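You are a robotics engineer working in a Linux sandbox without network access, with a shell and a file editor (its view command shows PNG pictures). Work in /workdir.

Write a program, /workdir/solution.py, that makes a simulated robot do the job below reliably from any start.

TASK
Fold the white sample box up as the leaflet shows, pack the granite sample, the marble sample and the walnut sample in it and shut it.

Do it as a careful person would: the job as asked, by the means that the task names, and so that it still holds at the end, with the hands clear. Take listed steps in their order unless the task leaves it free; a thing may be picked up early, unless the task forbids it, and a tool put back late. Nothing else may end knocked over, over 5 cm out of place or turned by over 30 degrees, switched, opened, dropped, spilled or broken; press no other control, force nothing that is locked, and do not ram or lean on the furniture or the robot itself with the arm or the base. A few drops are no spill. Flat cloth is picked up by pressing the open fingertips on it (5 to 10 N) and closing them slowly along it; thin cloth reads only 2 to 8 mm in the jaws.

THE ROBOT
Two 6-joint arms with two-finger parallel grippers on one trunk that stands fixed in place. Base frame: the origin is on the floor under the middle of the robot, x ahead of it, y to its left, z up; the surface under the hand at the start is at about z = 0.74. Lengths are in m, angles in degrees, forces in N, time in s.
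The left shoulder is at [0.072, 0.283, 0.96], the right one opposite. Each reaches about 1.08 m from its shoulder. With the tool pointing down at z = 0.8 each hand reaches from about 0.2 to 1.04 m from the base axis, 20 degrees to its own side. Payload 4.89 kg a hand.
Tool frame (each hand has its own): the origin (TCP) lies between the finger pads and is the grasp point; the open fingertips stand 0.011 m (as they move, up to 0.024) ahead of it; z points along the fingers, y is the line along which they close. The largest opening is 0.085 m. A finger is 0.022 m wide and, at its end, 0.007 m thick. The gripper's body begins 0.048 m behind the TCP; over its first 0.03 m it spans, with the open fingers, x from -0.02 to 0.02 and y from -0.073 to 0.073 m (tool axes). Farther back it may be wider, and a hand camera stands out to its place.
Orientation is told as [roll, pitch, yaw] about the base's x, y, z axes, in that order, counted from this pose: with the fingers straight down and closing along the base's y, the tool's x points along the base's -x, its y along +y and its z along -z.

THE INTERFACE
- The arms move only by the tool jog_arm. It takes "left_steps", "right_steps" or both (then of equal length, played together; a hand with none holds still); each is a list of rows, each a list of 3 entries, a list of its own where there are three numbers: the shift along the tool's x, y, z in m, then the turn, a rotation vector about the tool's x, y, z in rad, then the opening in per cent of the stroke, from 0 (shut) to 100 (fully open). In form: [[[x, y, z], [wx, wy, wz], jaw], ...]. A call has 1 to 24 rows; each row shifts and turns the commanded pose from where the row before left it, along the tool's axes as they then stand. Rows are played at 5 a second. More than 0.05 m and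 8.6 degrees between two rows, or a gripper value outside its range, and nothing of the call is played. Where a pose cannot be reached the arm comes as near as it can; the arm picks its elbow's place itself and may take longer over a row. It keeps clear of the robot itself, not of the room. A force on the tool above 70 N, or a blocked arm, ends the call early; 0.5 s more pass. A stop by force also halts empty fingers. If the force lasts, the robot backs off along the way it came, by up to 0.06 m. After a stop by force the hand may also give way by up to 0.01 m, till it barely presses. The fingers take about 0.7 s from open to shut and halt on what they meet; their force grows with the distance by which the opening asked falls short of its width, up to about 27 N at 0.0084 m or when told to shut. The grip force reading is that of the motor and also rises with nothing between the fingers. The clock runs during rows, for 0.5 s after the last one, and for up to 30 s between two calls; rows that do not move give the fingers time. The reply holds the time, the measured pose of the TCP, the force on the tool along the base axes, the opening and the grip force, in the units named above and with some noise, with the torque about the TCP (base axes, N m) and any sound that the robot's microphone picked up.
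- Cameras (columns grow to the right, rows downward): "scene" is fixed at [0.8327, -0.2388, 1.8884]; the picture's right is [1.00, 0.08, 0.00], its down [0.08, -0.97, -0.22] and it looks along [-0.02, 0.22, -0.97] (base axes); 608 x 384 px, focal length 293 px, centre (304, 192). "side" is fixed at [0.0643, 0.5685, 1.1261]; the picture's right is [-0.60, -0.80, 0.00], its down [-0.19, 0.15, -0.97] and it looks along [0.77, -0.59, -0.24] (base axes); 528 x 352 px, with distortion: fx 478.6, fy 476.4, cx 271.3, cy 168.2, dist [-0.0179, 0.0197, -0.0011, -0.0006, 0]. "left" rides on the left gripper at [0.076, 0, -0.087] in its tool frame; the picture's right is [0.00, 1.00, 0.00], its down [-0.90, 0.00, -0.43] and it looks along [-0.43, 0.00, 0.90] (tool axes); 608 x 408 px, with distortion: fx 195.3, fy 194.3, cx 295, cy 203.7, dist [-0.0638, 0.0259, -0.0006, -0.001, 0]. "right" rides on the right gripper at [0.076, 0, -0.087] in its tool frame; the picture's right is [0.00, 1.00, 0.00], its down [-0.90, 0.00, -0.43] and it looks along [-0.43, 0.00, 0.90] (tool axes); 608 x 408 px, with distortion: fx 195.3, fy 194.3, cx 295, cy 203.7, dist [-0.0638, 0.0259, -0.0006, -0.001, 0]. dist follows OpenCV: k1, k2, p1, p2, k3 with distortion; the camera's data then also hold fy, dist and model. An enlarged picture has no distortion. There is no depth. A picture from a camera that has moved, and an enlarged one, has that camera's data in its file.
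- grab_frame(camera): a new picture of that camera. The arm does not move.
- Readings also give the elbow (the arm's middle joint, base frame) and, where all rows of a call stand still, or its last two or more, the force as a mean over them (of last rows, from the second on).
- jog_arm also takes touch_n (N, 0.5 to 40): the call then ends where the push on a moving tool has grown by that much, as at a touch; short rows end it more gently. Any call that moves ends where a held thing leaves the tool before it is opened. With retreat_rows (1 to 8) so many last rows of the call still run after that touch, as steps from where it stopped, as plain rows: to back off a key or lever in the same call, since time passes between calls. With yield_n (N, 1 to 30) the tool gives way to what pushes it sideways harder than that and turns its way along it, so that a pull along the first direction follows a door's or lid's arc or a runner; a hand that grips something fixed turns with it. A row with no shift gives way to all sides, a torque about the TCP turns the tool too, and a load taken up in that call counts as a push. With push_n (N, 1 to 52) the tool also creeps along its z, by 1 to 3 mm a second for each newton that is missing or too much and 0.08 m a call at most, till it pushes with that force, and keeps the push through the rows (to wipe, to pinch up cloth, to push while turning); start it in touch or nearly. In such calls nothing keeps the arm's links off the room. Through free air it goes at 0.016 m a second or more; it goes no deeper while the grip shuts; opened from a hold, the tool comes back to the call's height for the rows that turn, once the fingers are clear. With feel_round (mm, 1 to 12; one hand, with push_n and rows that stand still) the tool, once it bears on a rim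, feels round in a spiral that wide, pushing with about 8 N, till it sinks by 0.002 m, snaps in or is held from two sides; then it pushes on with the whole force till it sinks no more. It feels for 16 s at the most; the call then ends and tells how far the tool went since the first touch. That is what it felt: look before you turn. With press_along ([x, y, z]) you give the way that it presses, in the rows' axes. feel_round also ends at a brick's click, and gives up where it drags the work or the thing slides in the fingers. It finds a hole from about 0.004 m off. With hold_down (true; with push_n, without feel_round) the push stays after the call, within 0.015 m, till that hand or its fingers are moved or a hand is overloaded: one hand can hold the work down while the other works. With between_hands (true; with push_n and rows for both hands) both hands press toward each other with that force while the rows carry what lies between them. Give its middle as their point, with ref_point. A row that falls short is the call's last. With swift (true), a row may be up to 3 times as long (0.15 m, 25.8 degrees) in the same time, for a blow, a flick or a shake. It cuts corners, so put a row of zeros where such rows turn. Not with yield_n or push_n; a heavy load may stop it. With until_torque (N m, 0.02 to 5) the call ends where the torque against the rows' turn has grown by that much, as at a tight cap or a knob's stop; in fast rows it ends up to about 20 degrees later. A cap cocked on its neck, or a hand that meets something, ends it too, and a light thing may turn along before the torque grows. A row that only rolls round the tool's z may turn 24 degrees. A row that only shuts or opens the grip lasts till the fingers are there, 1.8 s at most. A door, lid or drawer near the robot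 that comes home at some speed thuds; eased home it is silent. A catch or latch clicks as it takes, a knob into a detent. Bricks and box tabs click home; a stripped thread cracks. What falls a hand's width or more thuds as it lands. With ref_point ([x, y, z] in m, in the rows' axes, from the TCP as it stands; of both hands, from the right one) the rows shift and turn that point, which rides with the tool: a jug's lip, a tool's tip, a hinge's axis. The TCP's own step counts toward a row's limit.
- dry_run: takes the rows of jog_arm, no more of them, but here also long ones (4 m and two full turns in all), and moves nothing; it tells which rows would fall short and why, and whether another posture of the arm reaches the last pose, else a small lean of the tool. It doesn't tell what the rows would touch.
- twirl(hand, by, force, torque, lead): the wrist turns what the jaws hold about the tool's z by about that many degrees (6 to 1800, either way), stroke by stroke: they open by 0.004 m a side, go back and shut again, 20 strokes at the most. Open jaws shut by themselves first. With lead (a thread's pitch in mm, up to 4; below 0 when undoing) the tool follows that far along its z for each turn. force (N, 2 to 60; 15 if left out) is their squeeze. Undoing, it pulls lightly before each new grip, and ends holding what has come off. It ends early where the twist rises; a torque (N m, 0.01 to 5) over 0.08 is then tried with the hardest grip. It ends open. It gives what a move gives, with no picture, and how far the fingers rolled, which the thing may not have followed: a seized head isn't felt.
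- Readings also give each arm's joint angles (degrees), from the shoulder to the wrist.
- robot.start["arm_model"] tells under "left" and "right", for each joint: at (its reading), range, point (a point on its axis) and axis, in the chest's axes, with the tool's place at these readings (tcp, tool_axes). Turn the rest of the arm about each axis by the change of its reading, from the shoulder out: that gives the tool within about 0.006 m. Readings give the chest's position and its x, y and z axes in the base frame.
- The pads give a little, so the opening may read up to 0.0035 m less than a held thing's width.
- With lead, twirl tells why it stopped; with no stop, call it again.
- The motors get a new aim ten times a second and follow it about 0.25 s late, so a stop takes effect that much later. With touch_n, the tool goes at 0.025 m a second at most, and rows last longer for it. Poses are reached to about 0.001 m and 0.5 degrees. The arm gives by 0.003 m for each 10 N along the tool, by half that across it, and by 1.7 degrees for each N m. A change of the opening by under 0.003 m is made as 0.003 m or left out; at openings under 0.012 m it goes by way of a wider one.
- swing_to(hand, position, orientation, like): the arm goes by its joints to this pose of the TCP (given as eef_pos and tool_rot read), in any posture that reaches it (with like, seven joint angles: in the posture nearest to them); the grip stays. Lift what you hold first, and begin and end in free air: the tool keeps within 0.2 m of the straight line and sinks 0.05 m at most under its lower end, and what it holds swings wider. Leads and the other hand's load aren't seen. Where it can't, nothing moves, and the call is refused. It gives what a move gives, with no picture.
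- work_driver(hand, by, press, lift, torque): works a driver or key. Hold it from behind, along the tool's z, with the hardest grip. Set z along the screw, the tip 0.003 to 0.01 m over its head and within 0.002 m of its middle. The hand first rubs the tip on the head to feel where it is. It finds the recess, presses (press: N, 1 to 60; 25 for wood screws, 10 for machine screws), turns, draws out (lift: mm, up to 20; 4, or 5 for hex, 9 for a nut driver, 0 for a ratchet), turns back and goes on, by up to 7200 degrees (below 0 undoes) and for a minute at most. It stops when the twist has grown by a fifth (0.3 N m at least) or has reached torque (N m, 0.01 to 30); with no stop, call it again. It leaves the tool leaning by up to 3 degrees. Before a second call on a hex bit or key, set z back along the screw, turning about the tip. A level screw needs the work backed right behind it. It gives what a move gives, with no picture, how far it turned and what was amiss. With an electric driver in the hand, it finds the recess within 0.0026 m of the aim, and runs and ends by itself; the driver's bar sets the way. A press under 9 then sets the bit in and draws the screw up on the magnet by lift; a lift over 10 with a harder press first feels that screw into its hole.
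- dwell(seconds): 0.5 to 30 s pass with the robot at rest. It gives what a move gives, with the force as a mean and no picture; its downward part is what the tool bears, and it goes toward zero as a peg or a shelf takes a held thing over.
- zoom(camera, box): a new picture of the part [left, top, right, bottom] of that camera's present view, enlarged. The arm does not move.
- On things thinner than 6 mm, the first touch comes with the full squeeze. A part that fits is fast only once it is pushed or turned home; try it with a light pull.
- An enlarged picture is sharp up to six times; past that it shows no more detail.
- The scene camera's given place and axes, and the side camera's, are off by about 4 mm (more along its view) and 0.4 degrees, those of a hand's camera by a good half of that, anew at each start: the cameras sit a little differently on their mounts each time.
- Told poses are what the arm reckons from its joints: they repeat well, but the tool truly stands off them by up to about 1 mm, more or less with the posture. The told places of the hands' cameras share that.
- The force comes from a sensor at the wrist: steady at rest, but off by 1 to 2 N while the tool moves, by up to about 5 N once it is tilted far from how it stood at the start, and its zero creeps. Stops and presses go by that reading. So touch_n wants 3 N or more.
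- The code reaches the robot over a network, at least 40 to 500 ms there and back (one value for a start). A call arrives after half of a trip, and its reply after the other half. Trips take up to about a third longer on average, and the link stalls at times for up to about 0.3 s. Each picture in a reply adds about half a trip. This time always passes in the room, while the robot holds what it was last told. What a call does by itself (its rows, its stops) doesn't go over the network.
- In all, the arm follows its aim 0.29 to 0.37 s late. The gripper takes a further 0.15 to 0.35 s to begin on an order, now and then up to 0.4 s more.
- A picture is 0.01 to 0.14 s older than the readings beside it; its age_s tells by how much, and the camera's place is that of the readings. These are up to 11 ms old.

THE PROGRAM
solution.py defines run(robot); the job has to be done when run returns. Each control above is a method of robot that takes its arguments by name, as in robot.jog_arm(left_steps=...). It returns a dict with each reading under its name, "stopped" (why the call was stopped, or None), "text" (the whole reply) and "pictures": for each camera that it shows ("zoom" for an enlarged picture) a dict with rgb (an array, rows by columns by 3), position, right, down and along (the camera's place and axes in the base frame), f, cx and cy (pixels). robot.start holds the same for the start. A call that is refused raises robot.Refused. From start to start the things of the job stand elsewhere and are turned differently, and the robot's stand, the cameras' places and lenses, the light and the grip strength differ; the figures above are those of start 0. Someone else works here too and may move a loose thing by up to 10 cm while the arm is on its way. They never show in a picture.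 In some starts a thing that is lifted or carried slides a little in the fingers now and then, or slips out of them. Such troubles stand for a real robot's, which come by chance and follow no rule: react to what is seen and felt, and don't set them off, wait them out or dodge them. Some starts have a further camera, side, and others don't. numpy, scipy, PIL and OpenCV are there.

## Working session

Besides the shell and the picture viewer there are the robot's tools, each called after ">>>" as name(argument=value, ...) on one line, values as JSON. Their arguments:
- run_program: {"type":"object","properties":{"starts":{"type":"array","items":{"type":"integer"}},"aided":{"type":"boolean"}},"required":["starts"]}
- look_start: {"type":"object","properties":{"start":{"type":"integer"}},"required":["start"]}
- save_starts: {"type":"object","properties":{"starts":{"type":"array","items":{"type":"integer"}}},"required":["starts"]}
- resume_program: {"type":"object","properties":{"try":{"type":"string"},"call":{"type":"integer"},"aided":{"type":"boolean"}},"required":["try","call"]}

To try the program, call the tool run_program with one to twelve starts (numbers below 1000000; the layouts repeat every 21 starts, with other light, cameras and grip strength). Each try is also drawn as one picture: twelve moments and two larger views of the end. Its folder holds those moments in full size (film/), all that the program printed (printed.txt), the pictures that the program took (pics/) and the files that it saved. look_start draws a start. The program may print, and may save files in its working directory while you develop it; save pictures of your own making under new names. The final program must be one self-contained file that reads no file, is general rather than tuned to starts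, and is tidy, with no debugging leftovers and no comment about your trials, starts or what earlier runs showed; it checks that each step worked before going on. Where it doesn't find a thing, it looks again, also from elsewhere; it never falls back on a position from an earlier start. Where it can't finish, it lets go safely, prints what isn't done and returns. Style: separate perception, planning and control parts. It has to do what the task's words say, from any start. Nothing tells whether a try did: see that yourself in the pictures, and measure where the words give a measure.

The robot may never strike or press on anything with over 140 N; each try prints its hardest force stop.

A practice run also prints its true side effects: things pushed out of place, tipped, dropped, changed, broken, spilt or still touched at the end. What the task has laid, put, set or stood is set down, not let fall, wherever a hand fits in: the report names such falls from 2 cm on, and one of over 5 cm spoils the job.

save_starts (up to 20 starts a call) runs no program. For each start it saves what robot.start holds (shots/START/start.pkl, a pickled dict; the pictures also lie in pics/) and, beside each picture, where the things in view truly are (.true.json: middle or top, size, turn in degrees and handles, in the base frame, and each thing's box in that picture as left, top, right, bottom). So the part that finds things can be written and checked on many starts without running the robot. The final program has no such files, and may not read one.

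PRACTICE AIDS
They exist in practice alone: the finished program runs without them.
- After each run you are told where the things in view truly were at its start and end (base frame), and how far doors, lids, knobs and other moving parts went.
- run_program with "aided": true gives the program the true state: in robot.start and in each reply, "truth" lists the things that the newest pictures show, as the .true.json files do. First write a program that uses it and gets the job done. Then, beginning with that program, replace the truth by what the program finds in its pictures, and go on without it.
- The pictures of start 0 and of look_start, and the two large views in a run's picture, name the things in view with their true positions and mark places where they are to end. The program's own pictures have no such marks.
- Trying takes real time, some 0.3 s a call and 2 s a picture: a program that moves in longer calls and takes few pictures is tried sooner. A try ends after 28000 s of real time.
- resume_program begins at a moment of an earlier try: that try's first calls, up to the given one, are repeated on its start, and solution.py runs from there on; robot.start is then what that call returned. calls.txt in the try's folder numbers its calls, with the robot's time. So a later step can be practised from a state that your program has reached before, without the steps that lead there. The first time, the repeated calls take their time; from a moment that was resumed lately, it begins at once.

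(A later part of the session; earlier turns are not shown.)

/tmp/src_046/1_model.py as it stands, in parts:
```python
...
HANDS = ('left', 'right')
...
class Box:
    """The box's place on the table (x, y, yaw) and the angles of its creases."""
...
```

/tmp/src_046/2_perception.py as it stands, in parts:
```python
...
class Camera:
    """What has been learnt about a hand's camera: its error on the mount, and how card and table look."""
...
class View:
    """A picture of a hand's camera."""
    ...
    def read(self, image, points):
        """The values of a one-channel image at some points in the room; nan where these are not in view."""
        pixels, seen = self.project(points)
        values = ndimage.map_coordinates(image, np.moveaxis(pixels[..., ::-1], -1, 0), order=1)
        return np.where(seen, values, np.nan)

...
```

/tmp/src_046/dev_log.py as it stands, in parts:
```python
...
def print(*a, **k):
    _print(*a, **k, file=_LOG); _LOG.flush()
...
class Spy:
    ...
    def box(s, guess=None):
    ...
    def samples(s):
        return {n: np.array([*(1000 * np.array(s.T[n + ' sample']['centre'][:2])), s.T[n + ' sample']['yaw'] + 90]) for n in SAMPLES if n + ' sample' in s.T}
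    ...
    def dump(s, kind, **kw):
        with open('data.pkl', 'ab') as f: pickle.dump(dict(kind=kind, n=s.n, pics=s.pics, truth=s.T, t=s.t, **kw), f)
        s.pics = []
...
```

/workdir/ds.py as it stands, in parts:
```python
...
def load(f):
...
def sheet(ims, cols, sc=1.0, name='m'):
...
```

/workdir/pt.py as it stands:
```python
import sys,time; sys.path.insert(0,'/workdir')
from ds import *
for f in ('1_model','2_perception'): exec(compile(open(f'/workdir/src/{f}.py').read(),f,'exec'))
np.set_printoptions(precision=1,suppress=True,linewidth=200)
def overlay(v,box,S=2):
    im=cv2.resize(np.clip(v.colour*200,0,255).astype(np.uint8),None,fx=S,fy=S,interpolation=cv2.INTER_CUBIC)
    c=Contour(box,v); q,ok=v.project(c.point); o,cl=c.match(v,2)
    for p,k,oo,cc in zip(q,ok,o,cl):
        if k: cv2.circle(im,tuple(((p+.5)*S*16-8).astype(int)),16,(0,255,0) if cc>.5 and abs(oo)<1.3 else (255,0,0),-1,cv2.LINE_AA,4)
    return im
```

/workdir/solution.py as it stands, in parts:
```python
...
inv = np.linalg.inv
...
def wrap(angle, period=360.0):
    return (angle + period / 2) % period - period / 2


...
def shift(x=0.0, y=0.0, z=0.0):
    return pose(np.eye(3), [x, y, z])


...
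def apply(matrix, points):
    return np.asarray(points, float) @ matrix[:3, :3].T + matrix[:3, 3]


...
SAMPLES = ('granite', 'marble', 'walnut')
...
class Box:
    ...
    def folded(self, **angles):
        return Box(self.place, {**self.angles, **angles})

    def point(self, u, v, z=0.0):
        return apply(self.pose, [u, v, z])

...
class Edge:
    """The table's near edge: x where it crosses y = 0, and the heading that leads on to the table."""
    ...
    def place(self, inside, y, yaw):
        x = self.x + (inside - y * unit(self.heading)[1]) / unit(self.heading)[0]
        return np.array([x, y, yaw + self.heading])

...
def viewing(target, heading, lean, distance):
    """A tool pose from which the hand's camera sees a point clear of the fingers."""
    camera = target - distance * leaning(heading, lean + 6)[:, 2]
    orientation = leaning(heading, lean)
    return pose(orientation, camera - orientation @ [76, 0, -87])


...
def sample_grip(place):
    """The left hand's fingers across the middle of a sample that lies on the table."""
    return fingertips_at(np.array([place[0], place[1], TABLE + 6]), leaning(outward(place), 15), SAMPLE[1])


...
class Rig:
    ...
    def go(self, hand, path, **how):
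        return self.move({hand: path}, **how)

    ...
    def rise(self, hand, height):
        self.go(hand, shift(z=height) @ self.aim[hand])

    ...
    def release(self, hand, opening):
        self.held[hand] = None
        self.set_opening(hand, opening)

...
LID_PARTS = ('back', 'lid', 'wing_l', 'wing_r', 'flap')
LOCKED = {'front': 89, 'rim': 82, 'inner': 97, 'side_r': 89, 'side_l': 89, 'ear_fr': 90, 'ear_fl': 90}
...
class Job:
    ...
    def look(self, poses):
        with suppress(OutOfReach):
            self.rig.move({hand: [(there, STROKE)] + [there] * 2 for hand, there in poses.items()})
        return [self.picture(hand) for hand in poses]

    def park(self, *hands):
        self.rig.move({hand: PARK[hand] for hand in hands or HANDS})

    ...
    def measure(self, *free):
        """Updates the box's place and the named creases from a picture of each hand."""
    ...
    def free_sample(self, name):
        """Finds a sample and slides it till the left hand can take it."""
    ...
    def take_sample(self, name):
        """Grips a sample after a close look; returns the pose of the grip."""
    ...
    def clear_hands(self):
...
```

View /workdir/runs/046_start19/film.png

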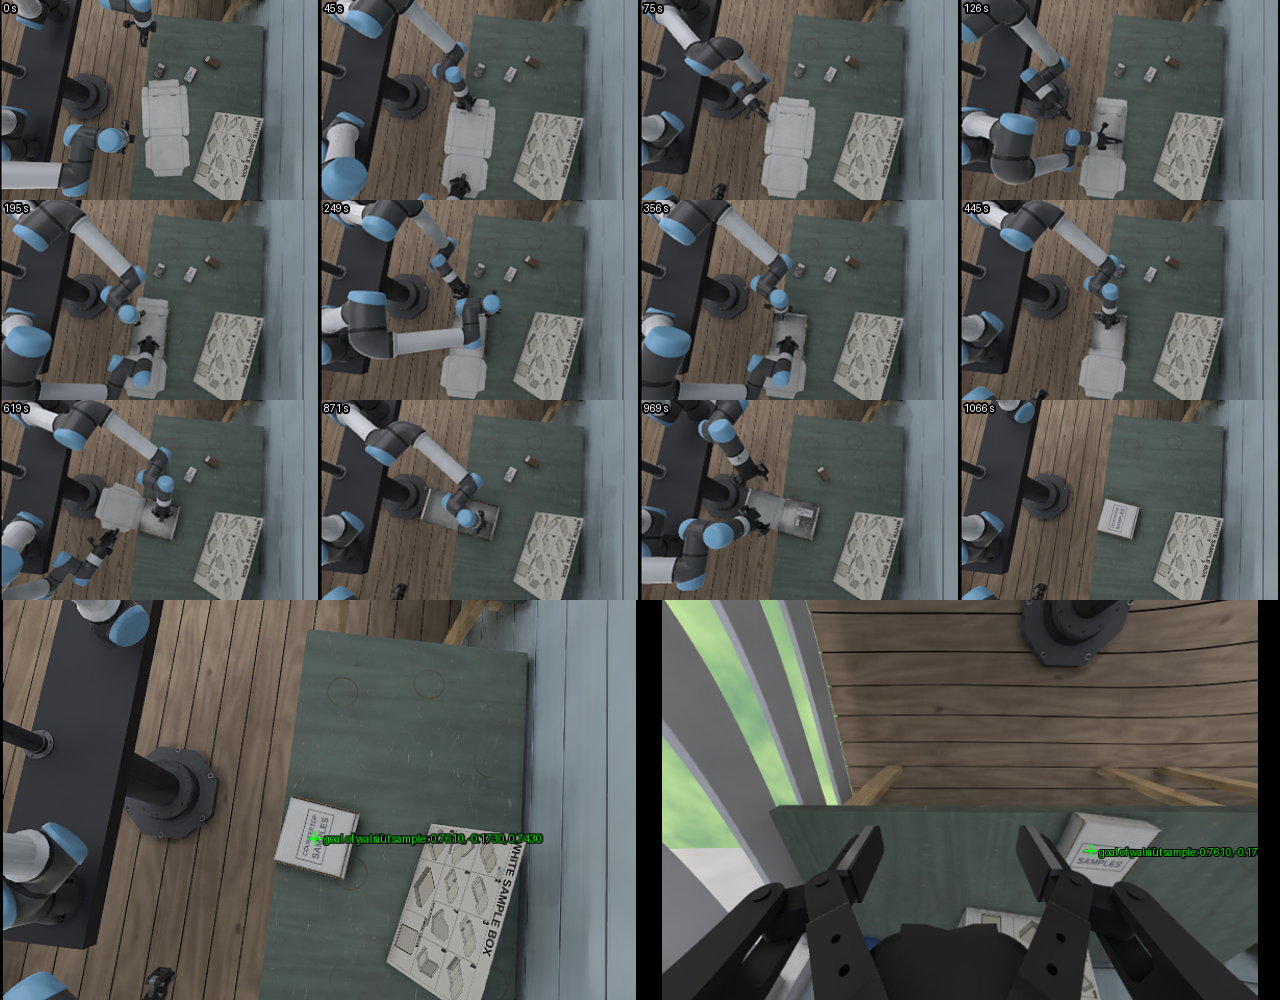

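```bash
cd /workdir && for s in 2 4 5 6 7 8 9 10 12 13 14 19; do echo -n "$s: $(grep -c lock_tabs runs/046_start$s/trace.txt) strokes; grip "; grep lock_tabs runs/046_start$s/trace.txt | tail -1 | cut -c1-170; done; grep lock_tabs runs/046_start13/trace.txt | cut -c1-170; ls runs/044_start6 runs/044_start6/pics runs/045_start6/pics; cat runs/045_start6/log.txt | head -40; cat src/dev_e.py
```

```text
2: 15 strokes; grip 112 313.2 ['lock_tabs:1261'] l* p=[ 628.  -153.3  774.3] F=[ 1.5 -1.   1.4] w=9.3/21 r  p=[ 681.  -296.5  768.2] F=[-3.3 -3.7 20.7] w=0.0/11 
4: 7 strokes; grip 105 324.2 ['lock_tabs:1261'] l* p=[ 674.2 -155.7  781.8] F=[ 0.9  0.5 14.1] w=9.5/45 r  p=[ 731.6 -295.5  768.4] F=[ 1.3 -1.3 18.1] w=0.0/35 
5: 9 strokes; grip 107 305.1 ['lock_tabs:1261'] l* p=[ 676.7 -154.6  781.3] F=[ 0.5  2.9 13.6] w=9.2/41 r  p=[ 726.5 -297.5  768.8] F=[-3.9 -2.4 18.3] w=0.0/31 
6: 9 strokes; grip 108 311.8 ['lock_tabs:1261'] l* p=[ 624.8 -152.8  779.8] F=[-1.6  1.4 11.9] w=9.2/39 r  p=[ 674.5 -295.3  768.5] F=[-6.  -2.2 23.7] w=0.0/29 
7: 16 strokes; grip 130 355.9 ['lock_tabs:1261'] l* p=[ 624.  -153.7  774.7] F=[ 2.3 -3.1  0.8] w=9.2/21 r  p=[ 674.9 -297.3  768.4] F=[-3.9 -3.3 20.7] w=0.0/13 
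8: 7 strokes; grip 107 336.6 ['lock_tabs:1261'] l* p=[ 624.4 -153.3  779.7] F=[-1.3  0.3 10.2] w=9.5/41 r  p=[ 678.4 -294.7  768.2] F=[-0.6 -4.3 18.8] w=0.0/31 
9: 7 strokes; grip 103 300.7 ['lock_tabs:1261'] l* p=[ 620.5 -153.7  782.3] F=[ 0.3  0.7 15.1] w=9.7/35 r  p=[ 670.8 -297.5  768.2] F=[-1.3 -3.6 18.6] w=0.0/33 
10: 7 strokes; grip 104 320.6 ['lock_tabs:1261'] l* p=[ 629.3 -153.2  779.6] F=[-0.8  1.6 11.4] w=9.2/32 r  p=[ 680.2 -295.1  768.6] F=[-0.8 -1.8 18.4] w=0.0/31 
12: 9 strokes; grip 105 311.4 ['lock_tabs:1261'] l* p=[ 627.5 -152.4  778.7] F=[-1.6  2.8 10.5] w=9.6/29 r  p=[ 679.8 -295.4  768.8] F=[-1.  -3.3 19.4] w=0.0/19 
13: 7 strokes; grip 122 345.8 ['lock_tabs:1261'] l  p=[ 627.5 -155.7  781.3] F=[1.8 1.6 0.1] w=9.9/45 r* p=[ 675.6 -296.6  768.7] F=[-2.9 -1.4 24.7] w=0.0/35 
14: 7 strokes; grip 105 300.0 ['lock_tabs:1261'] l* p=[ 627.3 -170.5  779.1] F=[-0.7  1.8 12.5] w=9.6/30 r  p=[ 678.7 -313.3  768.5] F=[-0.3 -1.2 18.4] w=0.0/20 
19: 14 strokes; grip 111 360.9 ['lock_tabs:1261'] l* p=[ 671.5 -153.5  775.4] F=[ 2.2 -2.3  3.6] w=9.3/20 r  p=[ 721.8 -297.7  768.2] F=[-3.7 -7.1 21. ] w=0.0/15 
116 336.1 ['lock_tabs:1261'] l* p=[ 625.9 -154.1  778. ] F=[ 3.4 -9.6  0. ] w=20.3/44 r  p=[ 674.9 -295.9  768.6] F=[-3.5  2.8 20.3] w=0.0/35 
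117 337.5 ['lock_tabs:1261'] l* p=[ 626.  -156.6  779.7] F=[ 1.2 -5.2  3.4] w=20.0/43 r  p=[ 675.  -295.7  768.6] F=[-2.8  2.9 19.5] w=0.0/34 
118 339.7 ['lock_tabs:1261'] l* p=[ 626.5 -160.4  781.7] F=[-2.4  8.7 12.4] w=23.7/44 r  p=[ 675.2 -296.   768.7] F=[-1.5  1.9 18.7] w=0.0/35 
119 341.4 ['lock_tabs:1261'] l* p=[ 626.4 -152.7  782.4] F=[1.  1.3 6.8] w=9.6/36 r  p=[ 675.2 -296.5  768.8] F=[-2.   0.5 19.3] w=0.0/35 
120 342.8 ['lock_tabs:1261'] l* p=[ 626.6 -151.2  782.8] F=[ 2.2 -3.8  5.2] w=12.5/45 r  p=[ 675.2 -296.5  768.8] F=[-1.9  1.  19.1] w=0.0/35 
121 344.5 ['lock_tabs:1261'] l* p=[ 627.4 -155.8  782.4] F=[0.3 2.2 3.3] w=10.4/38 r  p=[ 675.5 -297.5  769.6] F=[ 0.2 -0.1  1.5] w=0.0/35 row 6 (right hand): the force o
122 345.8 ['lock_tabs:1261'] l  p=[ 627.5 -155.7  781.3] F=[1.8 1.6 0.1] w=9.9/45 r* p=[ 675.6 -296.6  768.7] F=[-2.9 -1.4 24.7] w=0.0/35 
runs/044_start6:
calls.txt
film
film.png
log.txt
pics
printed.txt
solution.py
trace.txt

runs/044_start6/pics:
146_zoom.json
146_zoom.png
147_left.json
147_left.png
148_right.json
148_right.png
149_side.json
149_side.png
10.0 [ 4.2 -5.2 -6.3] [ 627.1 -147.5  778.9] 13.6 [-5.4  1.6 21. ] [ 677.4 -294.1  768.6] [0.01, -0.19, -0.19]
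7.5 [ 2.9 -4.8 -6.1] [ 627.  -147.7  779.1] 12.8 [-5.4  2.1 21.1] [ 677.4 -294.1  768.6] [0.01, -0.2, -0.17]
5.0 [ 0.  -0.4 -3.4] [ 626.9 -148.1  779.2] 11.6 [-5.5  1.8 21.1] [ 677.4 -294.1  768.6] [-0.03, -0.2, -0.17]
2.5 [ 2.4  1.3 -3.3] [ 626.7 -148.6  779.2] 10.8 [-5.4  0.9 21.1] [ 677.4 -294.3  768.7] [-0.05, -0.18, -0.12]
0.0 [-1.1  4.9 -0.5] [ 626.8 -149.6  779. ] 9.6 [-4.2  0.7 20.3] [ 677.6 -294.5  768.7] [-0.09, -0.22, -0.13]
   NOTE 6 278.5 heard: click, click
-2.5 [-0.5  4.6  1.3] [ 627.  -150.7  779. ] 9.2 [-3.6 -0.6 19.7] [ 677.8 -295.   768.7] [-0.09, -0.23, -0.13]
-5.0 [-0.3  7.2  4.2] [ 627.  -151.2  778.9] 9.6 [-3.5 -1.1 19.9] [ 677.9 -295.1  768.7] [-0.1, -0.24, -0.14]
-7.5 [-2.   9.5  4.7] [ 627.1 -151.9  778.8] 10.8 [-2.9 -2.9 19.1] [ 678.  -295.6  768.7] [-0.12, -0.24, -0.14]
-10.0 [-4.1 12.2  9.4] [ 627.6 -152.8  778.4] 11.6 [-2.3 -3.6 19.1] [ 678.3 -296.2  768.5] [-0.16, -0.32, -0.16]
-12.5 [-4.  14.1  9.1] [ 627.7 -153.7  778.2] 12.8 [-1.7 -4.4 18.9] [ 678.3 -296.4  768.5] [-0.21, -0.33, -0.2]
-15.0 [-2.4 13.9 12.1] [ 627.8 -154.3  778. ] 14.4 [-1.  -5.4 17.7] [ 678.6 -296.9  768.5] [-0.18, -0.32, -0.17]
10.0 [  4.4  -4.9 -11.2] [ 626.5 -147.2  777.4] 14.0 [-5.9  2.4 22.5] [ 677.7 -293.7  768.6] [-0.05, -0.22, -0.16]
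7.5 [-0.3 -1.4 -9.1] [ 626.3 -147.6  777.7] 13.2 [-4.4  3.2 20.9] [ 677.6 -293.7  768.7] [-0.04, -0.25, -0.17]
5.0 [  0.9  -1.3 -10.3] [ 626.9 -148.2  778.1] 11.6 [-3.6  1.6 22.1] [ 678.1 -294.   768.7] [-0.06, -0.22, -0.16]
2.5 [-0.8  2.  -6.8] [ 626.4 -149.4  778.3] 10.4 [-3.3  0.9 20.6] [ 678.  -294.4  768.7] [-0.1, -0.21, -0.11]
0.0 [-3.2  2.7 -4.9] [ 626.6 -149.9  778.3] 9.6 [-2.3  0.5 20.2] [ 678.2 -294.7  768.4] [-0.11, -0.24, -0.15]
-2.5 [-3.5  4.5 -3.5] [ 626.9 -150.9  778.2] 9.2 [-1.5 -0.1 19.6] [ 678.5 -295.2  768.4] [-0.16, -0.26, -0.2]
-5.0 [-2.1  8.8 -0.3] [ 627.2 -151.6  778.2] 9.6 [-1.5 -1.4 19.8] [ 678.5 -295.4  768.5] [-0.19, -0.25, -0.15]
-7.5 [-3.7 10.9  2.7] [ 627.3 -152.4  778.3] 10.4 [-1.4 -2.9 19.9] [ 678.7 -296.1  768.6] [-0.18, -0.27, -0.18]
-10.0 [-3.7 10.3  3.7] [ 627.7 -153.2  777.8] 11.6 [-0.5 -4.4 18.5] [ 678.8 -296.5  768.5] [-0.23, -0.3, -0.18]
-12.5 [-3.  13.7  5.5] [ 627.9 -154.   777.3] 12.8 [-0.2 -5.4 18.5] [ 678.8 -297.1  768.6] [-0.23, -0.3, -0.14]
-15.0 [-3.1 14.6  7.9] [ 627.5 -154.7  777.2] 14.4 [ 0.1 -6.3 18. ] [ 678.8 -297.3  768.6] [-0.26, -0.3, -0.14]
def run(robot):
    spy = Spy(robot); job = Job(spy); rig = job.rig
    rig.aim['right'] = shift(z=-9) @ rig.aim['right']; rig.opening['right'] = 0; rig.opening['left'] = 0
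    box = Box([666.5, -249.6, 179.7])
    for rep in range(2):
        for tilt, h in zip(np.linspace(10, -15, 11), np.linspace(18, 8, 11)):
            try: rig.go('left', [(rocking(box, 40, tilt, h), 0)])
            except Fault as e: print(e)
            print(tilt, rig.force('left'), rig.pose('left')[:3, 3], round(rig.width('left'), 1), rig.force('right'), rig.pose('right')[:3, 3], rig.reading['right_ft_torque'])
        rig.go('left', [(rocking(box, 40, 0, 9), 0)]); rig.go('left', [(rocking(box, 40, 10, 18), 0)])ls: cannot access 'runs/045_start6/pics': No such file or directory
```

```bash
cd /workdir && cat t_fit.py; cat ds.py | head -40; grep -E "^  box|^==" runs/046_start2/log.txt | cut -c1-150 | tail -22; for s in 2 4 5 6 7 8 9 10 12 13 14 19; do echo -n "$s: "; grep -oE "q0\.[0-9]+" runs/046_start$s/log.txt | sed 's/q0.//' | tr '\n' ' '; echo; done
```

```text
exec(open('/workdir/pt.py').read())
_refine=refine; Q=[0]
def refine(*a):
    r=_refine(*a); Q[0]=r[2]; return r
def test(r,show=()):
    D=load(r); C={h:Camera() for h in HANDS}; ims=[]
    views=lambda d:[View(p,C[p['hand']]) for p in d['pics']]
    t=time.time(); V=views(D[0]); b=find_blank(V); q0=Q[0]; e0=b.place-D[0]['box'][0]
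    V+=views(D[1]); b=calibrate(V,b); e=find_edge(V,b); S=find_samples(V,b,e)
    print(r,f'blank {q0:.2f} {Q[0]:.2f}',wrap(e0),wrap(b.place-D[0]['box'][0]),'edge',round(e.x,1),round(e.heading,1),'table',100*C['left'].table/C['left'].white,100*C['right'].table/C['right'].white,{k[:3]:wrap(p-D[0]['samples'][k],180) for k,p in S.items()},round(time.time()-t))
    for k,d in enumerate(D):
        if d['kind']!='box' or k<2: continue
        V=views(d); T=Box(*d['box']); t=time.time(); b=fit_box(V,Box(*d['guess']),d['free'])
        if b is None: print('  ',k,'NONE',round(Q[0],2)); continue
        bad={n:f'{b.angles[n]:.0f}/{T.angles[n]:.0f}' for n in CREASES if abs(b.angles[n]-T.angles[n])>(3 if n in d['free'] else 7)}
        print('  ',k,f'{Q[0]:.2f}',wrap(b.place-T.place),d['free'][:1],bad,f'{time.time()-t:.1f}s')
        if k in show: ims+=[overlay(v,b)[:620] for v in V]
    if ims: sheet(ims,2,.8)
if __name__=='__main__':
    for r in sys.argv[1:]:
        r,*k=r.split(','); test(r,list(map(int,k)))
import pickle, glob, cv2, numpy as np
def load(f):
    out=[]
    with open(f if f.endswith('pkl') else f'/workdir/runs/{f}/data.pkl','rb') as fh:
        while 1:
            try: d=pickle.load(fh)
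            except EOFError: break
            for p in d['pics']: p['rgb']=cv2.imdecode(p['png'],1)
            out.append(d)
    return out
def sheet(ims, cols, sc=1.0, name='m'):
    ims=[cv2.resize(i,None,fx=sc,fy=sc,interpolation=cv2.INTER_AREA if sc<1 else cv2.INTER_CUBIC) for i in ims]
    h=max(i.shape[0] for i in ims); w=max(i.shape[1] for i in ims)
    M=np.zeros((h*((len(ims)+cols-1)//cols),w*cols,3),np.uint8)
    for k,i in enumerate(ims):
        if i.ndim==2: i=np.dstack([i]*3)
        M[h*(k//cols):h*(k//cols)+i.shape[0],w*(k%cols):w*(k%cols)+i.shape[1]]=i
    cv2.imwrite(f'/workdir/pics/{name}.png',M[...,::-1]); print(M.shape)
  box 88 t=259.0 [ 668.8 -250.8  180.3] q0.90 err [-0.2  0.2  0.1] ear_fl=85   
== roll the front wall over call 88 t=259.0
  box 122 t=334.5 [ 671.1 -250.8  180. ] q0.82 err [0.1 0.2 0. ] side_r=89 side_l=89 ear_fr=90 ear_fl=90 front=89 rim=79 inner=100   
== fold the right back ear in call 122 t=334.5
  box 143 t=394.4 [ 671.3 -250.7  179.7] q0.79 err [-0.7  0.3 -0.2] ear_br=86   
== fold the left back ear in call 143 t=394.4
  box 164 t=456.7 [ 671.2 -250.9  179.5] q0.77 err [ 0.2  0.1 -0.1] side_l=90 ear_bl=85   
== raise the back wall call 164 t=456.7
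  box 174 t=482.3 [ 717.3 -171.3   82.1] q0.84 err [-0.7  0.7  0.1] back=-2 lid=-2   
  box 195 t=545.6 [ 717.4 -171.1   82.4] q0.78 err [-0.6  0.9  0.1] back=37   
== fold the left wing up call 195 t=545.6
  box 217 t=607.3 [ 718.4 -171.4   82.4] q0.77 err [-0.6  0.6 -0. ] wing_l=85   
== fold the right wing up call 217 t=607.3
  box 238 t=668.5 [ 719.6 -171.1   82.2] q0.78 err [-0.4  0.9  0.1] back=35 wing_r=84   
== fold the flap up call 238 t=668.5
  box 252 t=711.0 [ 721.4 -170.6   82.4] q0.79 err [0.4 0.4 0.1] back=30 lid=2 flap=86   
== pack the granite sample call 252 t=711.0
== pack the marble sample call 266 t=738.3
== pack the walnut sample call 280 t=763.0
== shut the box call 303 t=808.7
  box 306 t=811.7 [ 723.1 -171.6   82.5] q0.67 err [ 2.1 -0.6  0.1]  {'wing_r': '63/84'}  
  box 323 t=854.6 [ 726.9 -166.2   83.6] q0.86 err [-0.1  0.8 -0.1] ear_br=90 ear_bl=90 back=90 lid=91 wing_r=87 wing_l=88 flap=89 {'wing_r': '63/87'}
2: 98 99 95 99 95 94 90 82 79 77 84 78 77 78 79 67 86 
4: 99 98 96 99 96 94 92 75 79 79 90 88 84 88 88 88 85 78 
5: 98 98 95 99 95 93 91 82 80 79 86 82 78 81 84 80 84 
6: 99 99 94 98 94 92 90 81 81 78 89 85 84 86 85 84 89 
7: 99 99 95 99 95 99 97 96 95 83 81 79 87 84 82 85 85 83 86 
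8: 97 98 95 99 94 93 91 80 77 75 82 76 74 77 77 71 85 
9: 98 99 96 98 93 92 89 80 78 76 84 79 75 80 79 77 79 
10: 95 97 95 99 96 95 90 82 80 79 85 83 80 83 83 81 89 
12: 99 99 95 99 93 93 92 82 79 78 85 80 77 80 82 78 84 
13: 98 98 95 98 96 98 95 95 91 83 82 82 79 86 83 84 84 84 85 81 78 
14: 97 97 96 98 94 92 89 84 81 80 85 82 81 82 83 84 81 88 
19: 96 97 96 98 93 91 86 82 76 74 79 78 78 78 79 77 76 86 
```

```bash
cd /workdir && cat pt.py; cat > /tmp/v.py <<'E'
exec(open('/workdir/pt.py').read())
import re
def cams(r):
    L=open(f'/workdir/runs/{r}/log.txt').read(); d=eval(re.search('CAMERAS = (.*)',L).group(1)); C={h:Camera() for h in HANDS}
    for h,(e,w,t) in d.items(): C[h].error,C[h].white,C[h].table=np.array(e),np.array(w),np.array(t)
    return C
if __name__=='__main__':
  ims=[]
  for r,n in (('046_start2',306),('046_start8',301)):
    D=load(r); C=cams(r); d=[d for d in D if d['n']==n][0]; V=[View(p,C[p['hand']]) for p in d['pics']]
    ims+=[overlay(v,Box(*d['box']))[:620] for v in V]
  sheet(ims,2,.7)
E
python3 /tmp/v.py
```

```text
import sys,time; sys.path.insert(0,'/workdir')
from ds import *
for f in ('1_model','2_perception'): exec(compile(open(f'/workdir/src/{f}.py').read(),f,'exec'))
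np.set_printoptions(precision=1,suppress=True,linewidth=200)
def overlay(v,box,S=2):
    im=cv2.resize(np.clip(v.colour*200,0,255).astype(np.uint8),None,fx=S,fy=S,interpolation=cv2.INTER_CUBIC)
    c=Contour(box,v); q,ok=v.project(c.point); o,cl=c.match(v,2)
    for p,k,oo,cc in zip(q,ok,o,cl):
        if k: cv2.circle(im,tuple(((p+.5)*S*16-8).astype(int)),16,(0,255,0) if cc>.5 and abs(oo)<1.3 else (255,0,0),-1,cv2.LINE_AA,4)
    return im
(868, 1702, 3)
```

View /workdir/pics/m.png

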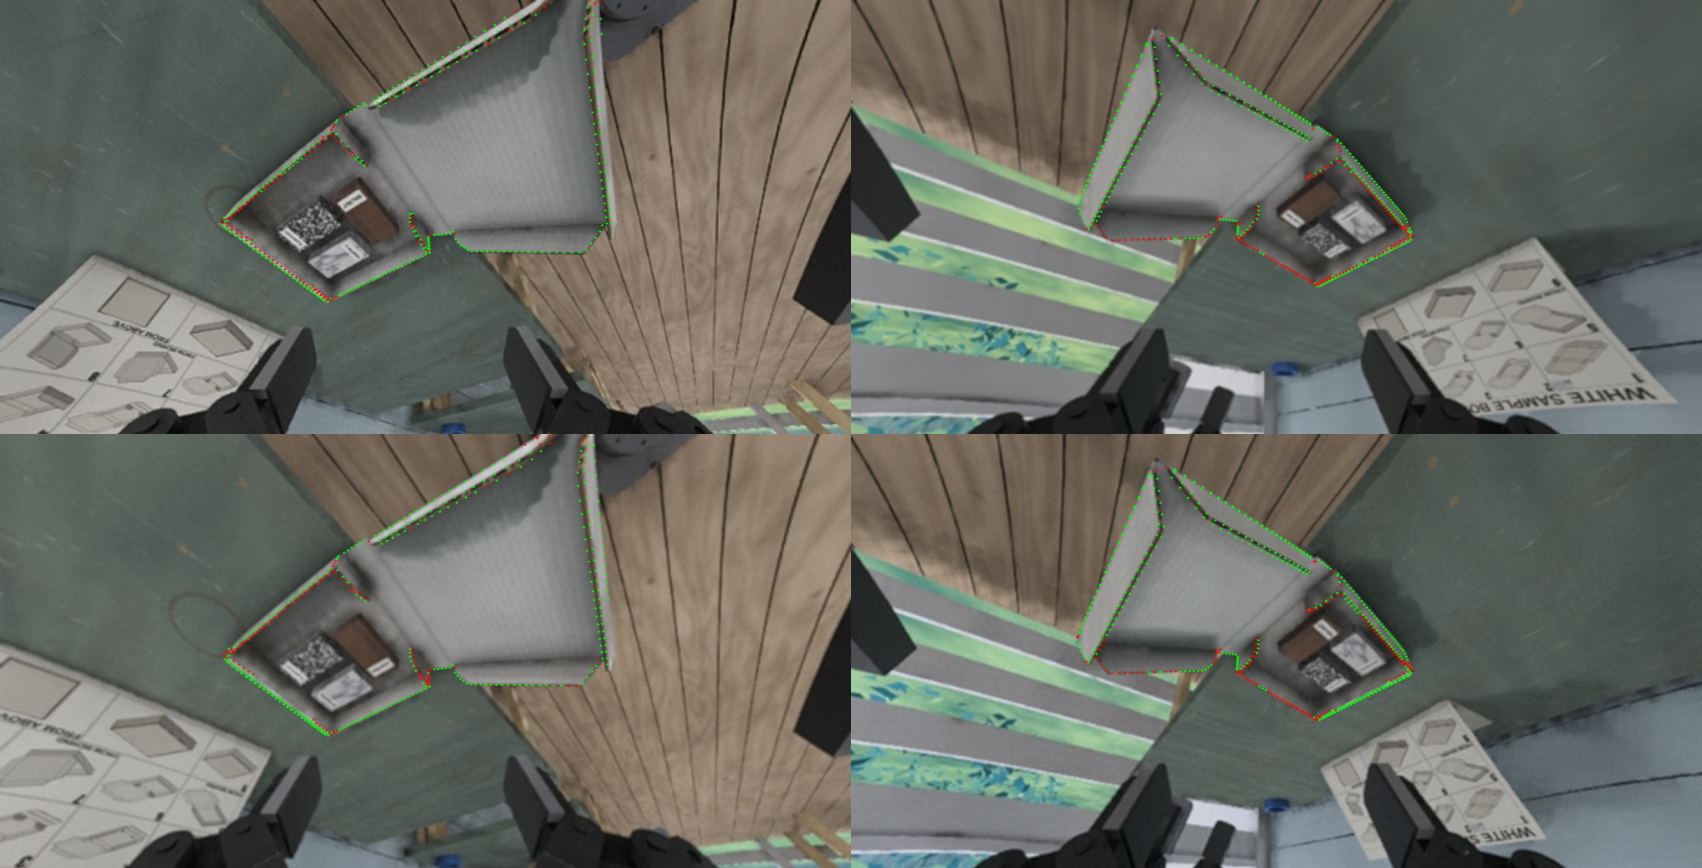

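```bash
cd /workdir && cat > /tmp/v2.py <<'E'
exec(open('/workdir/pt.py').read())
D=load('046_start9'); print(D[-1]['truth']['marble sample'])
E
python3 /tmp/v2.py; grep -E "^== (pack|shut|roll)" runs/046_start{9,7,12}/log.txt; grep CAMERAS runs/046_start9/log.txt; grep -E "pack:|take_sample" runs/046_start19/trace.txt | cut -c1-200 | sed -n 13,20p; grep -E "^30[0-4] " runs/046_start19/calls.txt | cut -c1-250
```

```text
{'name': 'marble sample', 'centre': [0.757, -0.135, 0.753], 'size': [0.045, 0.09, 0.02], 'yaw': 83.0, 'tilt': 0, 'foot_top_z': [0.743, 0.763], 't': 852.9}
runs/046_start9/log.txt:== roll the front wall over call 88 t=258.6
runs/046_start9/log.txt:== pack the granite sample call 241 t=705.1
runs/046_start9/log.txt:== pack the marble sample call 257 t=737.0
runs/046_start9/log.txt:== pack the walnut sample call 271 t=760.4
runs/046_start9/log.txt:== shut the box call 294 t=806.7
runs/046_start7/log.txt:== roll the front wall over call 106 t=299.7
runs/046_start7/log.txt:== pack the granite sample call 270 t=765.7
runs/046_start7/log.txt:== pack the marble sample call 284 t=794.0
runs/046_start7/log.txt:== pack the walnut sample call 307 t=841.3
runs/046_start7/log.txt:== shut the box call 321 t=866.3
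runs/046_start12/log.txt:== roll the front wall over call 87 t=265.6
runs/046_start12/log.txt:== pack the granite sample call 245 t=736.2
runs/046_start12/log.txt:== pack the marble sample call 260 t=766.9
runs/046_start12/log.txt:== pack the walnut sample call 283 t=812.6
runs/046_start12/log.txt:== shut the box call 297 t=837.8
CAMERAS = {'left': ([0.624, 1.402, 2.058, -0.01, -0.19, 0.029], [247.109, 234.554, 218.464], [117.906, 124.088, 108.145]), 'right': ([-1.757, 0.582, 3.471, 0.026, -0.037, -0.138], [199.393, 196.942, 184.249], [93.575, 101.977, 89.214])}
281 903.5 ['pack:1393'] l* p=[ 791.9 -132.1  770.9] F=[ 0.4 -0.9 -3.8] w=44.8/24 r  p=[ 499.9 -549.9 1050.3] F=[ 0.3 -0.3 -0.6] w=85.1/0 row 13 (left hand): the force on the tool changed b
282 905.6 ['pack:1396'] l* p=[ 791.2 -132.   770.7] F=[ 0.3 -1.2 -1.1] w=56.3/0 r  p=[ 499.9 -549.9 1050.3] F=[ 0.1  0.1 -0.4] w=85.1/0 
283 907.3 ['pack:1398'] l* p=[ 791.2 -131.9  860.4] F=[ 0.4 -1.2 -1.9] w=56.3/0 r  p=[ 499.9 -549.9 1050.3] F=[ 0.6 -0.4 -0.3] w=85.1/0 
299 944.7 ['take_sample:1378'] l* p=[936.1 241.9 797. ] F=[ 0.4 -1.3 -0.6] w=70.4/0 r  p=[ 499.8 -550.  1050.3] F=[-0.1 -0.6  0.2] w=85.1/0 
300 947.0 ['take_sample:1379'] l* p=[943.2 238.2 767.7] F=[ 0.1 -1.1 -1.4] w=70.4/0 r  p=[ 499.8 -549.9 1050.3] F=[ 0.2 -0.6  0.2] w=85.1/0 
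301 950.1 ['take_sample:1380'] l* p=[943.2 238.4 767.7] F=[ 0.  -1.4 -1.6] w=44.8/24 r  p=[ 499.9 -549.9 1050.3] F=[ 0.  -0.2  0.2] w=85.1/0 
303 954.1 ['pack:1392'] l* p=[849.   78.7 826.5] F=[ 1.3 -1.5 -1.1] w=17.9/1 r  p=[ 500.  -549.8 1050.3] F=[-0.9  0.   0.5] w=85.1/0 row 11 (left hand): the held thing left the tool; t
317 986.1 ['take_sample:1378'] l* p=[869.7 127.  795.7] F=[ 0.  -1.  -0.8] w=70.1/0 r  p=[ 499.7 -550.2 1049.8] F=[ 0.4 -0.1 -0.5] w=85.1/0 
300 947.0 s jog_arm
301 950.1 s jog_arm
302 950.6 s grab_frame
303 954.1 s jog_arm
304 955.6 s jog_arm
```

```bash
cd /workdir && cat > src/dev_e.py <<'E'
import os, random
def tray_views(box):
    return [viewing(box.point(u, v), -15, 8, 250) for u, v in ((10, 5), (80, -15), (150, 15))]
def setup(robot):
    spy = Spy(robot); job = Job(spy)
    job.edge = Edge(600., 0.); spy.grab_frame(camera='scene'); job.box = spy.box().folded(**LOCKED, ear_br=85, ear_bl=85, back=32, wing_l=86, wing_r=86, flap=86); job.rig.clicks = 2
    for h, (e, w, t) in CAMERAS.items(): c = job.cameras[h]; c.error, c.white, c.table = np.array(e), np.array(w), np.array(t)
    job.measure(*LID_PARTS); spy.pics = []
    job.packed = [n for n, p in spy.samples().items() if np.abs(apply(inv(job.box.pose), [p[0], p[1], 750])[:2]).max() < 100]
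    return spy, job
def state(spy, job, name):
    t = spy.T[name + ' sample']; b = spy.box()
    return f"{name} uvz {apply(inv(b.pose), 1000 * np.array(t['centre'])).round()} yaw {wrap(t['yaw'] + 90 - b.place[2], 180):.0f} tilt {t['tilt']} z {t['foot_top_z']} box {b.place} side {spy.T.get('side_r', {}).get('now')}"
def drop(spy, job, name, u, v, turn):
    rig = job.rig; job.park('right'); job.free_sample(name); grip = job.take_sample(name)
    put = sample_grip(np.append(job.box.point(u, v)[:2], job.box.place[2] + turn))
    rig.go('left', [shift(z=60) @ grip, shift(z=60) @ put], step=25)
    rig.release('left', 70); rig.rise('left', 100); spy.pics = []
def run(robot):
    spy, job = setup(robot); rnd = random.Random(os.urandom(4))
    for name, v in zip(SAMPLES, rnd.sample([-55, 0, 55], 3)):
        if name in job.packed: continue
        u, turn = rnd.uniform(65, 120), rnd.uniform(0, 180)
        try: drop(spy, job, name, u, v, turn)
        except Fault as e: print(e); job.clear_hands(); continue
        for there in tray_views(job.box): job.look({'left': there})
        print(round(u), v, round(turn), '->', state(spy, job, name), {k: v for k, v in spy.T[name + ' sample'].items() if k not in ('name', 'centre', 'yaw', 'tilt', 't', 'foot_top_z')})
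        spy.dump('drop', name=name, box=(job.box.place, job.box.angles), cams=CAMERAS, packed=list(job.packed)); job.packed.append(name)
E
cat > mke.sh <<'E'
#!/bin/bash
# mke.sh RUN [devfile]
cd /workdir; cat src/[1-5]_*.py src/dev_log.py ${2:-src/dev_e.py} > solution.py; grep '^CAMERAS' runs/$1/log.txt >> solution.py; python3 -m py_compile solution.py
E
chmod +x mke.sh; ./mke.sh 046_start9
```

```text
(no output)
```

>>> resume_program(try="046_start9", call=241, aided=true)

```text
start 9: the program ran to its end; ended at 815 s after 73 calls; force stops 0; side effects: sample box on the floor; marble sample was dropped, not set down; walnut sample was dropped, not set down; walnut sample was let fall 5 cm into its place; picture: runs/047_start9/film.png
truly, at the start (base frame, m): white sample box middle [0.778, -0.201, 0.741], turned 178.0 degrees; granite sample middle [0.66, 0.168, 0.75], turned -73.0 degrees; white sample box inside top [0.778, -0.202, 0.743], turned 178.0 degrees; marble sample middle [0.778, 0.126, 0.75], turned 118.0 degrees; walnut sample middle [0.931, 0.078, 0.75], turned 153.0 degrees; white sample box right back ear middle [0.655, -0.318, 0.741], turned to 0.0 degrees (shut 90.0, open 0.0); white sample box right side middle [0.66, -0.196, 0.741], turned to 0.0 degrees (shut 90.0, open 0.0); white sample box back wall middle [0.773, -0.324, 0.741], turned to -0.0 degrees (shut 90.0, open 0.0); white sample box right lid wing middle [0.659, -0.44, 0.741], turned to 0.0 degrees (shut 90.0, open 0.0); white sample box right front ear middle [0.665, -0.071, 0.741], turned to 0.0 degrees (shut 90.0, open 0.0); white sample box lid middle [0.768, -0.442, 0.741], turned to 0.0 degrees (shut 90.0, open 0.0); white sample box front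 wall middle [0.783, -0.078, 0.741], turned to -0.0 degrees (shut 90.0, open 0.0); white sample box wall top middle [0.784, -0.053, 0.741], turned to 0.0 degrees (shut 90.0, open 0.0); white sample box left back ear middle [0.89, -0.328, 0.741], turned to 0.0 degrees (shut 90.0, open 0.0); white sample box left side middle [0.896, -0.206, 0.741], turned to 0.0 degrees (shut 90.0, open 0.0); white sample box inner wall middle [0.785, -0.028, 0.741], turned to 0.0 degrees (shut 90.0, open 0.0)
truly, at the end (base frame, m): white sample box middle [0.735, -0.313, 0.001], turned 35.0 degrees; granite sample middle [0.782, -0.095, 0.75], turned 175.0 degrees; white sample box inside top [0.734, -0.312, 0.003], turned 35.0 degrees; marble sample middle [0.682, -0.121, 0.75], turned 54.0 degrees; walnut sample middle [0.725, -0.084, 0.762], turned 32.0 degrees
truly, parts that move: white sample box right back ear turns from 90 (shut) to 0 (open) degrees: 0 at the start, -17.6 to 145.6 on the way, 86.2 at the end; white sample box right side turns from 90 (shut) to 0 (open) degrees: 0 at the start, -1.3 to 142.2 on the way, 89.4 at the end; white sample box back wall turns from 90 (shut) to 0 (open) degrees: -0 at the start, -1.7 to 86.1 on the way, 32.8 at the end; white sample box right lid wing turns from 90 (shut) to 0 (open) degrees: 0 at the start, 0 to 143.9 on the way, 85.6 at the end; white sample box right front ear turns from 90 (shut) to 0 (open) degrees: 0 at the start, -17.6 to 145.9 on the way, 89.5 at the end; white sample box lid turns from 90 (shut) to 0 (open) degrees: 0 at the start, -3.9 to 12.7 on the way, -1.7 at the end; white sample box front wall turns from 90 (shut) to 0 (open) degrees: -0 at the start, -0.4 to 90.8 on the way, 89.5 at the end;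 white sample box wall top turns from 90 (shut) to 0 (open) degrees: 0 at the start, -0.1 to 98 on the way, 78.2 at the end
```

```bash
cd /workdir; cat runs/047_start9/log.txt | cut -c1-260; cut -c1-130 runs/047_start9/trace.txt | head -50; ls runs/047_start9/film
```

```text
106 -55 1 -> granite uvz [185.   9.  10.] yaw 36 tilt 0 z [0.74, 0.76] box [ 667.  -240.    48.9] side 89.4 {'size': [0.045, 0.09, 0.02]}
   NOTE 37 759.8 heard: thud
76 55 24 -> marble uvz [ 67. 188.  10.] yaw -70 tilt 0 z [0.74, 0.76] box [ 735. -313.   35.] side 89.4 {'size': [0.045, 0.09, 0.02]}
   DRY left hand would fall short: row 1, 2, 3 (row 1: joint 3 at its end (1 is at the shoulder); short by 0.023 m and 7.0 degrees; no clear posture reaches 
86 0 54 -> walnut uvz [123. 193.  22.] yaw 87 tilt 15 z [0.74, 0.784] box [ 735. -313.   35.] side 89.4 {'size': [0.045, 0.09, 0.02]}
2 706.7 ['look:1038'] l* p=[ 518.8  -52.2 1045.4] F=[-0.8 -1.3  0.1] w=85.1/0 r* p=[ 553.4 -197.2 1027.6] F=[-0.3 -0.5  0.2] w=85.
5 710.7 ['park:1042'] l  p=[ 518.9  -52.3 1045.4] F=[-1.  -1.3  0. ] w=85.1/0 r* p=[ 501.1 -551.  1050.6] F=[0.3 0.  0.3] w=85.1/0
6 713.9 ['look:1038'] l* p=[ 796.4  144.4 1088. ] F=[-1.2 -1.4  0.2] w=85.1/0 r  p=[ 501.3 -550.5 1050.8] F=[0.3 0.6 0.6] w=85.1/0
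8 716.4 ['look:1038'] l* p=[ 684.3  199.3 1088.1] F=[-0.5 -0.6 -0.2] w=85.1/0 r  p=[ 501.3 -550.3 1050.9] F=[ 0.  -0.2  0.2] w=85.
11 719.6 ['look:1038'] l* p=[629.  156.3 864.1] F=[-0.5 -0.3  0.5] w=85.1/0 r  p=[ 501.4 -550.4 1050.9] F=[-0.1  0.   0.2] w=85.1/
13 722.8 ['take_sample:1378'] l* p=[647.  161.7 797.7] F=[-0.3 -0.2  0.1] w=70.4/0 r  p=[ 501.4 -550.4 1050.9] F=[-0.1 -0.1  0.1] 
14 724.7 ['take_sample:1379'] l* p=[654.3 164.3 768.9] F=[-0.9 -0.6  0.5] w=70.4/0 r  p=[ 501.3 -550.4 1050.9] F=[ 0.  -0.2  0.1] 
15 727.0 ['take_sample:1380'] l* p=[655.1 163.7 769. ] F=[-1.8 -0.4  0.5] w=44.9/42 r  p=[ 501.3 -550.4 1050.9] F=[ 0.  -0.2  0.1]
17 731.6 [] l* p=[787.2 -71.6 828.1] F=[-0.1 -0.6 -1.8] w=44.9/42 r  p=[ 501.4 -550.5 1050.8] F=[ 0.3 -0.3  0.1] w=85.1/0 
18 733.1 [] l* p=[787.  -71.6 828.2] F=[-0.4 -1.2  0.5] w=70.4/0 r  p=[ 501.4 -550.3 1050.9] F=[ 0.  -0.4  0.2] w=85.1/0 
19 734.5 [] l* p=[786.7 -72.6 927.6] F=[-0.2 -0.9  0. ] w=70.4/0 r  p=[ 501.3 -550.4 1050.9] F=[-0.3  0.1  0.5] w=85.1/0 
20 737.8 ['look:1038'] l* p=[ 738.6 -170.2  907.5] F=[-0.3 -0.3 -0.2] w=85.1/0 r  p=[ 501.3 -550.5 1050.9] F=[ 0.1 -0.2  0.4] w=85
22 739.5 ['look:1038'] l* p=[ 769.8 -103.6  907.4] F=[-0.6 -0.8  0.1] w=85.1/0 r  p=[ 501.3 -550.2 1050.9] F=[ 0.1 -0.3  0.3] w=85
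24 741.1 ['look:1038'] l* p=[749.9 -30.1 907.8] F=[-0.7 -1.  -0.4] w=85.1/0 r  p=[ 501.3 -550.  1051. ] F=[0. 0. 0.] w=85.1/0 
26 742.1 ['park:1042'] l  p=[749.9 -30.3 907.9] F=[-0.6 -1.  -0.2] w=85.1/0 r* p=[ 501.  -550.5 1051. ] F=[ 0.1 -0.4  0.3] w=85.1/
27 744.6 ['look:1038'] l* p=[ 795.7  143.8 1089. ] F=[-1.2 -1.  -0.2] w=85.1/0 r  p=[ 501.1 -550.4 1051. ] F=[-0.1 -0.3  0.4] w=85
30 747.6 ['look:1038'] l* p=[748.7 110.2 865. ] F=[-0.3 -0.5 -0.5] w=85.1/0 r  p=[ 501.3 -550.6 1050.8] F=[ 0.1 -0.2  0.4] w=85.1/
32 749.7 ['take_sample:1378'] l* p=[765.2 118.2 797.2] F=[-0.7 -0.2  0.5] w=70.4/0 r  p=[ 501.4 -550.4 1050.8] F=[0.2 0.  0.4] w=8
33 751.6 ['take_sample:1379'] l* p=[772.1 121.3 768.3] F=[-0.3 -0.5  0.3] w=70.4/0 r  p=[ 501.3 -550.4 1050.8] F=[ 0.  -0.2  0.3] 
34 754.0 ['take_sample:1380'] l* p=[772.2 121.6 768.5] F=[-1.9 -0.9  1.8] w=44.9/42 r  p=[ 501.3 -550.4 1050.8] F=[-0.1 -0.1  0.4]
36 758.1 [] l* p=[672.7 -84.6 828. ] F=[-0.1 -0.5 -1.5] w=44.9/42 r  p=[ 501.4 -550.4 1050.8] F=[-0.1 -0.1  0.5] w=85.1/0 
37 759.8 [] l* p=[672.8 -84.5 827.9] F=[ 0.1 -0.7  0.1] w=70.4/0 r  p=[ 501.4 -550.4 1050.8] F=[-0.2 -0.2  0.4] w=85.1/0 
38 761.1 [] l* p=[672.7 -84.5 928. ] F=[-0.6 -1.2  0. ] w=70.4/0 r  p=[ 501.4 -550.4 1050.8] F=[-0.2 -0.3  0.2] w=85.1/0 
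39 763.8 ['look:1038'] l* p=[ 739.2 -170.1  907.3] F=[-0.4 -0.6  0.4] w=85.1/0 r  p=[ 501.4 -550.4 1050.8] F=[-0.1 -0.1  0.4] w=85
41 765.4 ['look:1038'] l* p=[ 769.8 -103.8  907.7] F=[-1.1 -1.3  0.1] w=85.1/0 r  p=[ 501.  -550.5 1050.9] F=[-0.1 -0.1  0.2] w=85
43 767.1 ['look:1038'] l* p=[750.4 -29.9 907.6] F=[-0.7 -1.3  0.1] w=85.1/0 r  p=[ 501.2 -550.3 1050.8] F=[ 0.1 -0.1  0.6] w=85.1/
45 768.1 ['park:1042'] l  p=[750.4 -30.1 907.8] F=[-0.6 -1.3 -0.2] w=85.1/0 r* p=[ 501.2 -550.4 1050.8] F=[ 0.1 -0.2  0.3] w=85.1/
46 770.6 ['look:1038'] l* p=[ 795.8  144.8 1088.4] F=[-1.1 -1.1 -0.6] w=85.1/0 r  p=[ 501.3 -550.2 1050.8] F=[ 0.2 -0.2  0.4] w=85
49 776.6 ['slide_sample:1349'] l* p=[913.8  82.8 820.6] F=[-1.4 -0.8 -0.3] w=0.0/35 r  p=[ 501.2 -550.4 1050.8] F=[ 0.1 -0.6  0.6]
50 779.7 ['slide_sample:1349'] l* p=[913.9  83.2 783. ] F=[-1.5 -0.5  0.1] w=0.0/35 r  p=[ 501.3 -550.4 1050.8] F=[ 0.4 -0.4  0.3]
51 780.6 ['slide_sample:1349'] l  p=[913.8  83.2 783. ] F=[-1.4 -0.3 -0.3] w=0.0/34 r* p=[ 500.2 -549.8 1049.5] F=[ 0.1 -0.1  0.2]
52 781.5 ['slide_sample:1349'] l* p=[913.7  83.2 782.9] F=[-2.5 -0.2  6.2] w=0.0/33 r  p=[ 500.  -549.9 1049.6] F=[ 0.2 -0.2  0.2]
53 784.0 ['slide_sample:1350'] l* p=[849.1 107.7 782.9] F=[ 1.8 -0.7  4.1] w=0.0/33 r  p=[ 499.7 -549.9 1049.7] F=[ 0.2 -0.2  0.2]
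54 785.1 ['slide_sample:1351'] l* p=[848.5 108.6 799.7] F=[-1.1 -0.4 -1.1] w=0.0/35 r  p=[ 499.8 -549.9 1049.7] F=[ 0.1 -0.1  0.3]
55 786.4 ['slide_sample:1351'] l* p=[847.8 108.9 900. ] F=[-0.8 -0.6 -1.7] w=0.0/35 r  p=[ 499.8 -549.9 1049.7] F=[ 0.1 -0.3  0.4]
56 791.7 ['look:1038'] l* p=[ 796.4  144.  1087.8] F=[-0.9 -1.3 -0.5] w=85.1/0 r  p=[ 499.7 -550.  1049.7] F=[ 0.1 -0.4  0.4] w=85
59 795.5 ['look:1038'] l* p=[847.9  69.5 864. ] F=[-0.8  0.2 -0.4] w=85.1/0 r  p=[ 499.8 -549.9 1049.7] F=[ 0.1 -0.3  0.5] w=85.1/
61 797.8 ['take_sample:1378'] l* p=[859.7  86.  797.3] F=[-0.5  0.1  0.3] w=70.4/0 r  p=[ 499.8 -549.9 1049.7] F=[ 0.3 -0.4  0.4] 
62 799.7 ['take_sample:1379'] l* p=[862.1  93.2 767.9] F=[-0.6 -0.5  0.4] w=70.4/0 r  p=[ 499.8 -549.9 1049.7] F=[ 0.  -0.2  0.4] 
63 802.1 ['take_sample:1380'] l* p=[862.   93.1 767.9] F=[-0.9 -0.7  0.5] w=44.9/42 r  p=[ 499.8 -549.9 1049.7] F=[ 0.  -0.2  0.4]
65 806.4 [] l* p=[724.5 -84.9 828.9] F=[-1.  -0.9 -0.5] w=44.9/42 r  p=[ 499.7 -550.  1049.7] F=[ 0.1 -0.4  0.4] w=85.1/0 
66 807.9 [] l* p=[724.5 -84.9 828.9] F=[-0.7 -0.6  0. ] w=69.9/0 r  p=[ 499.8 -549.9 1049.7] F=[ 0.1 -0.2  0.3] w=85.1/0 
67 809.2 [] l* p=[724.8 -85.  928.2] F=[-1.  -0.8 -0.8] w=69.7/0 r  p=[ 499.8 -549.9 1049.6] F=[-0.1 -0.1  0.2] w=85.1/0 
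68 811.1 ['look:1038'] l* p=[ 738.3 -170.9  908.2] F=[-0.9  0.2 -0.2] w=85.1/0 r  p=[ 499.8 -550.2 1050. ] F=[0.3 0.  0.3] w=85.1/
70 812.8 ['look:1038'] l* p=[ 769.  -104.5  908.4] F=[-0.9 -1.4  0.5] w=85.1/0 r  p=[ 499.9 -549.9 1050. ] F=[ 0.7 -0.2  0.4] w=85
72 814.4 ['look:1038'] l* p=[749.4 -30.6 908.2] F=[-0.5 -0.6  0.2] w=85.1/0 r  p=[ 500.  -549.9 1050. ] F=[ 0.5 -0.3  0.1] w=85.1/
00_0s.png
01_28s.png
02_63s.png
03_96s.png
04_133s.png
05_196s.png
06_247s.png
07_347s.png
08_442s.png
09_550s.png
10_745s.png
11_815s.png
```

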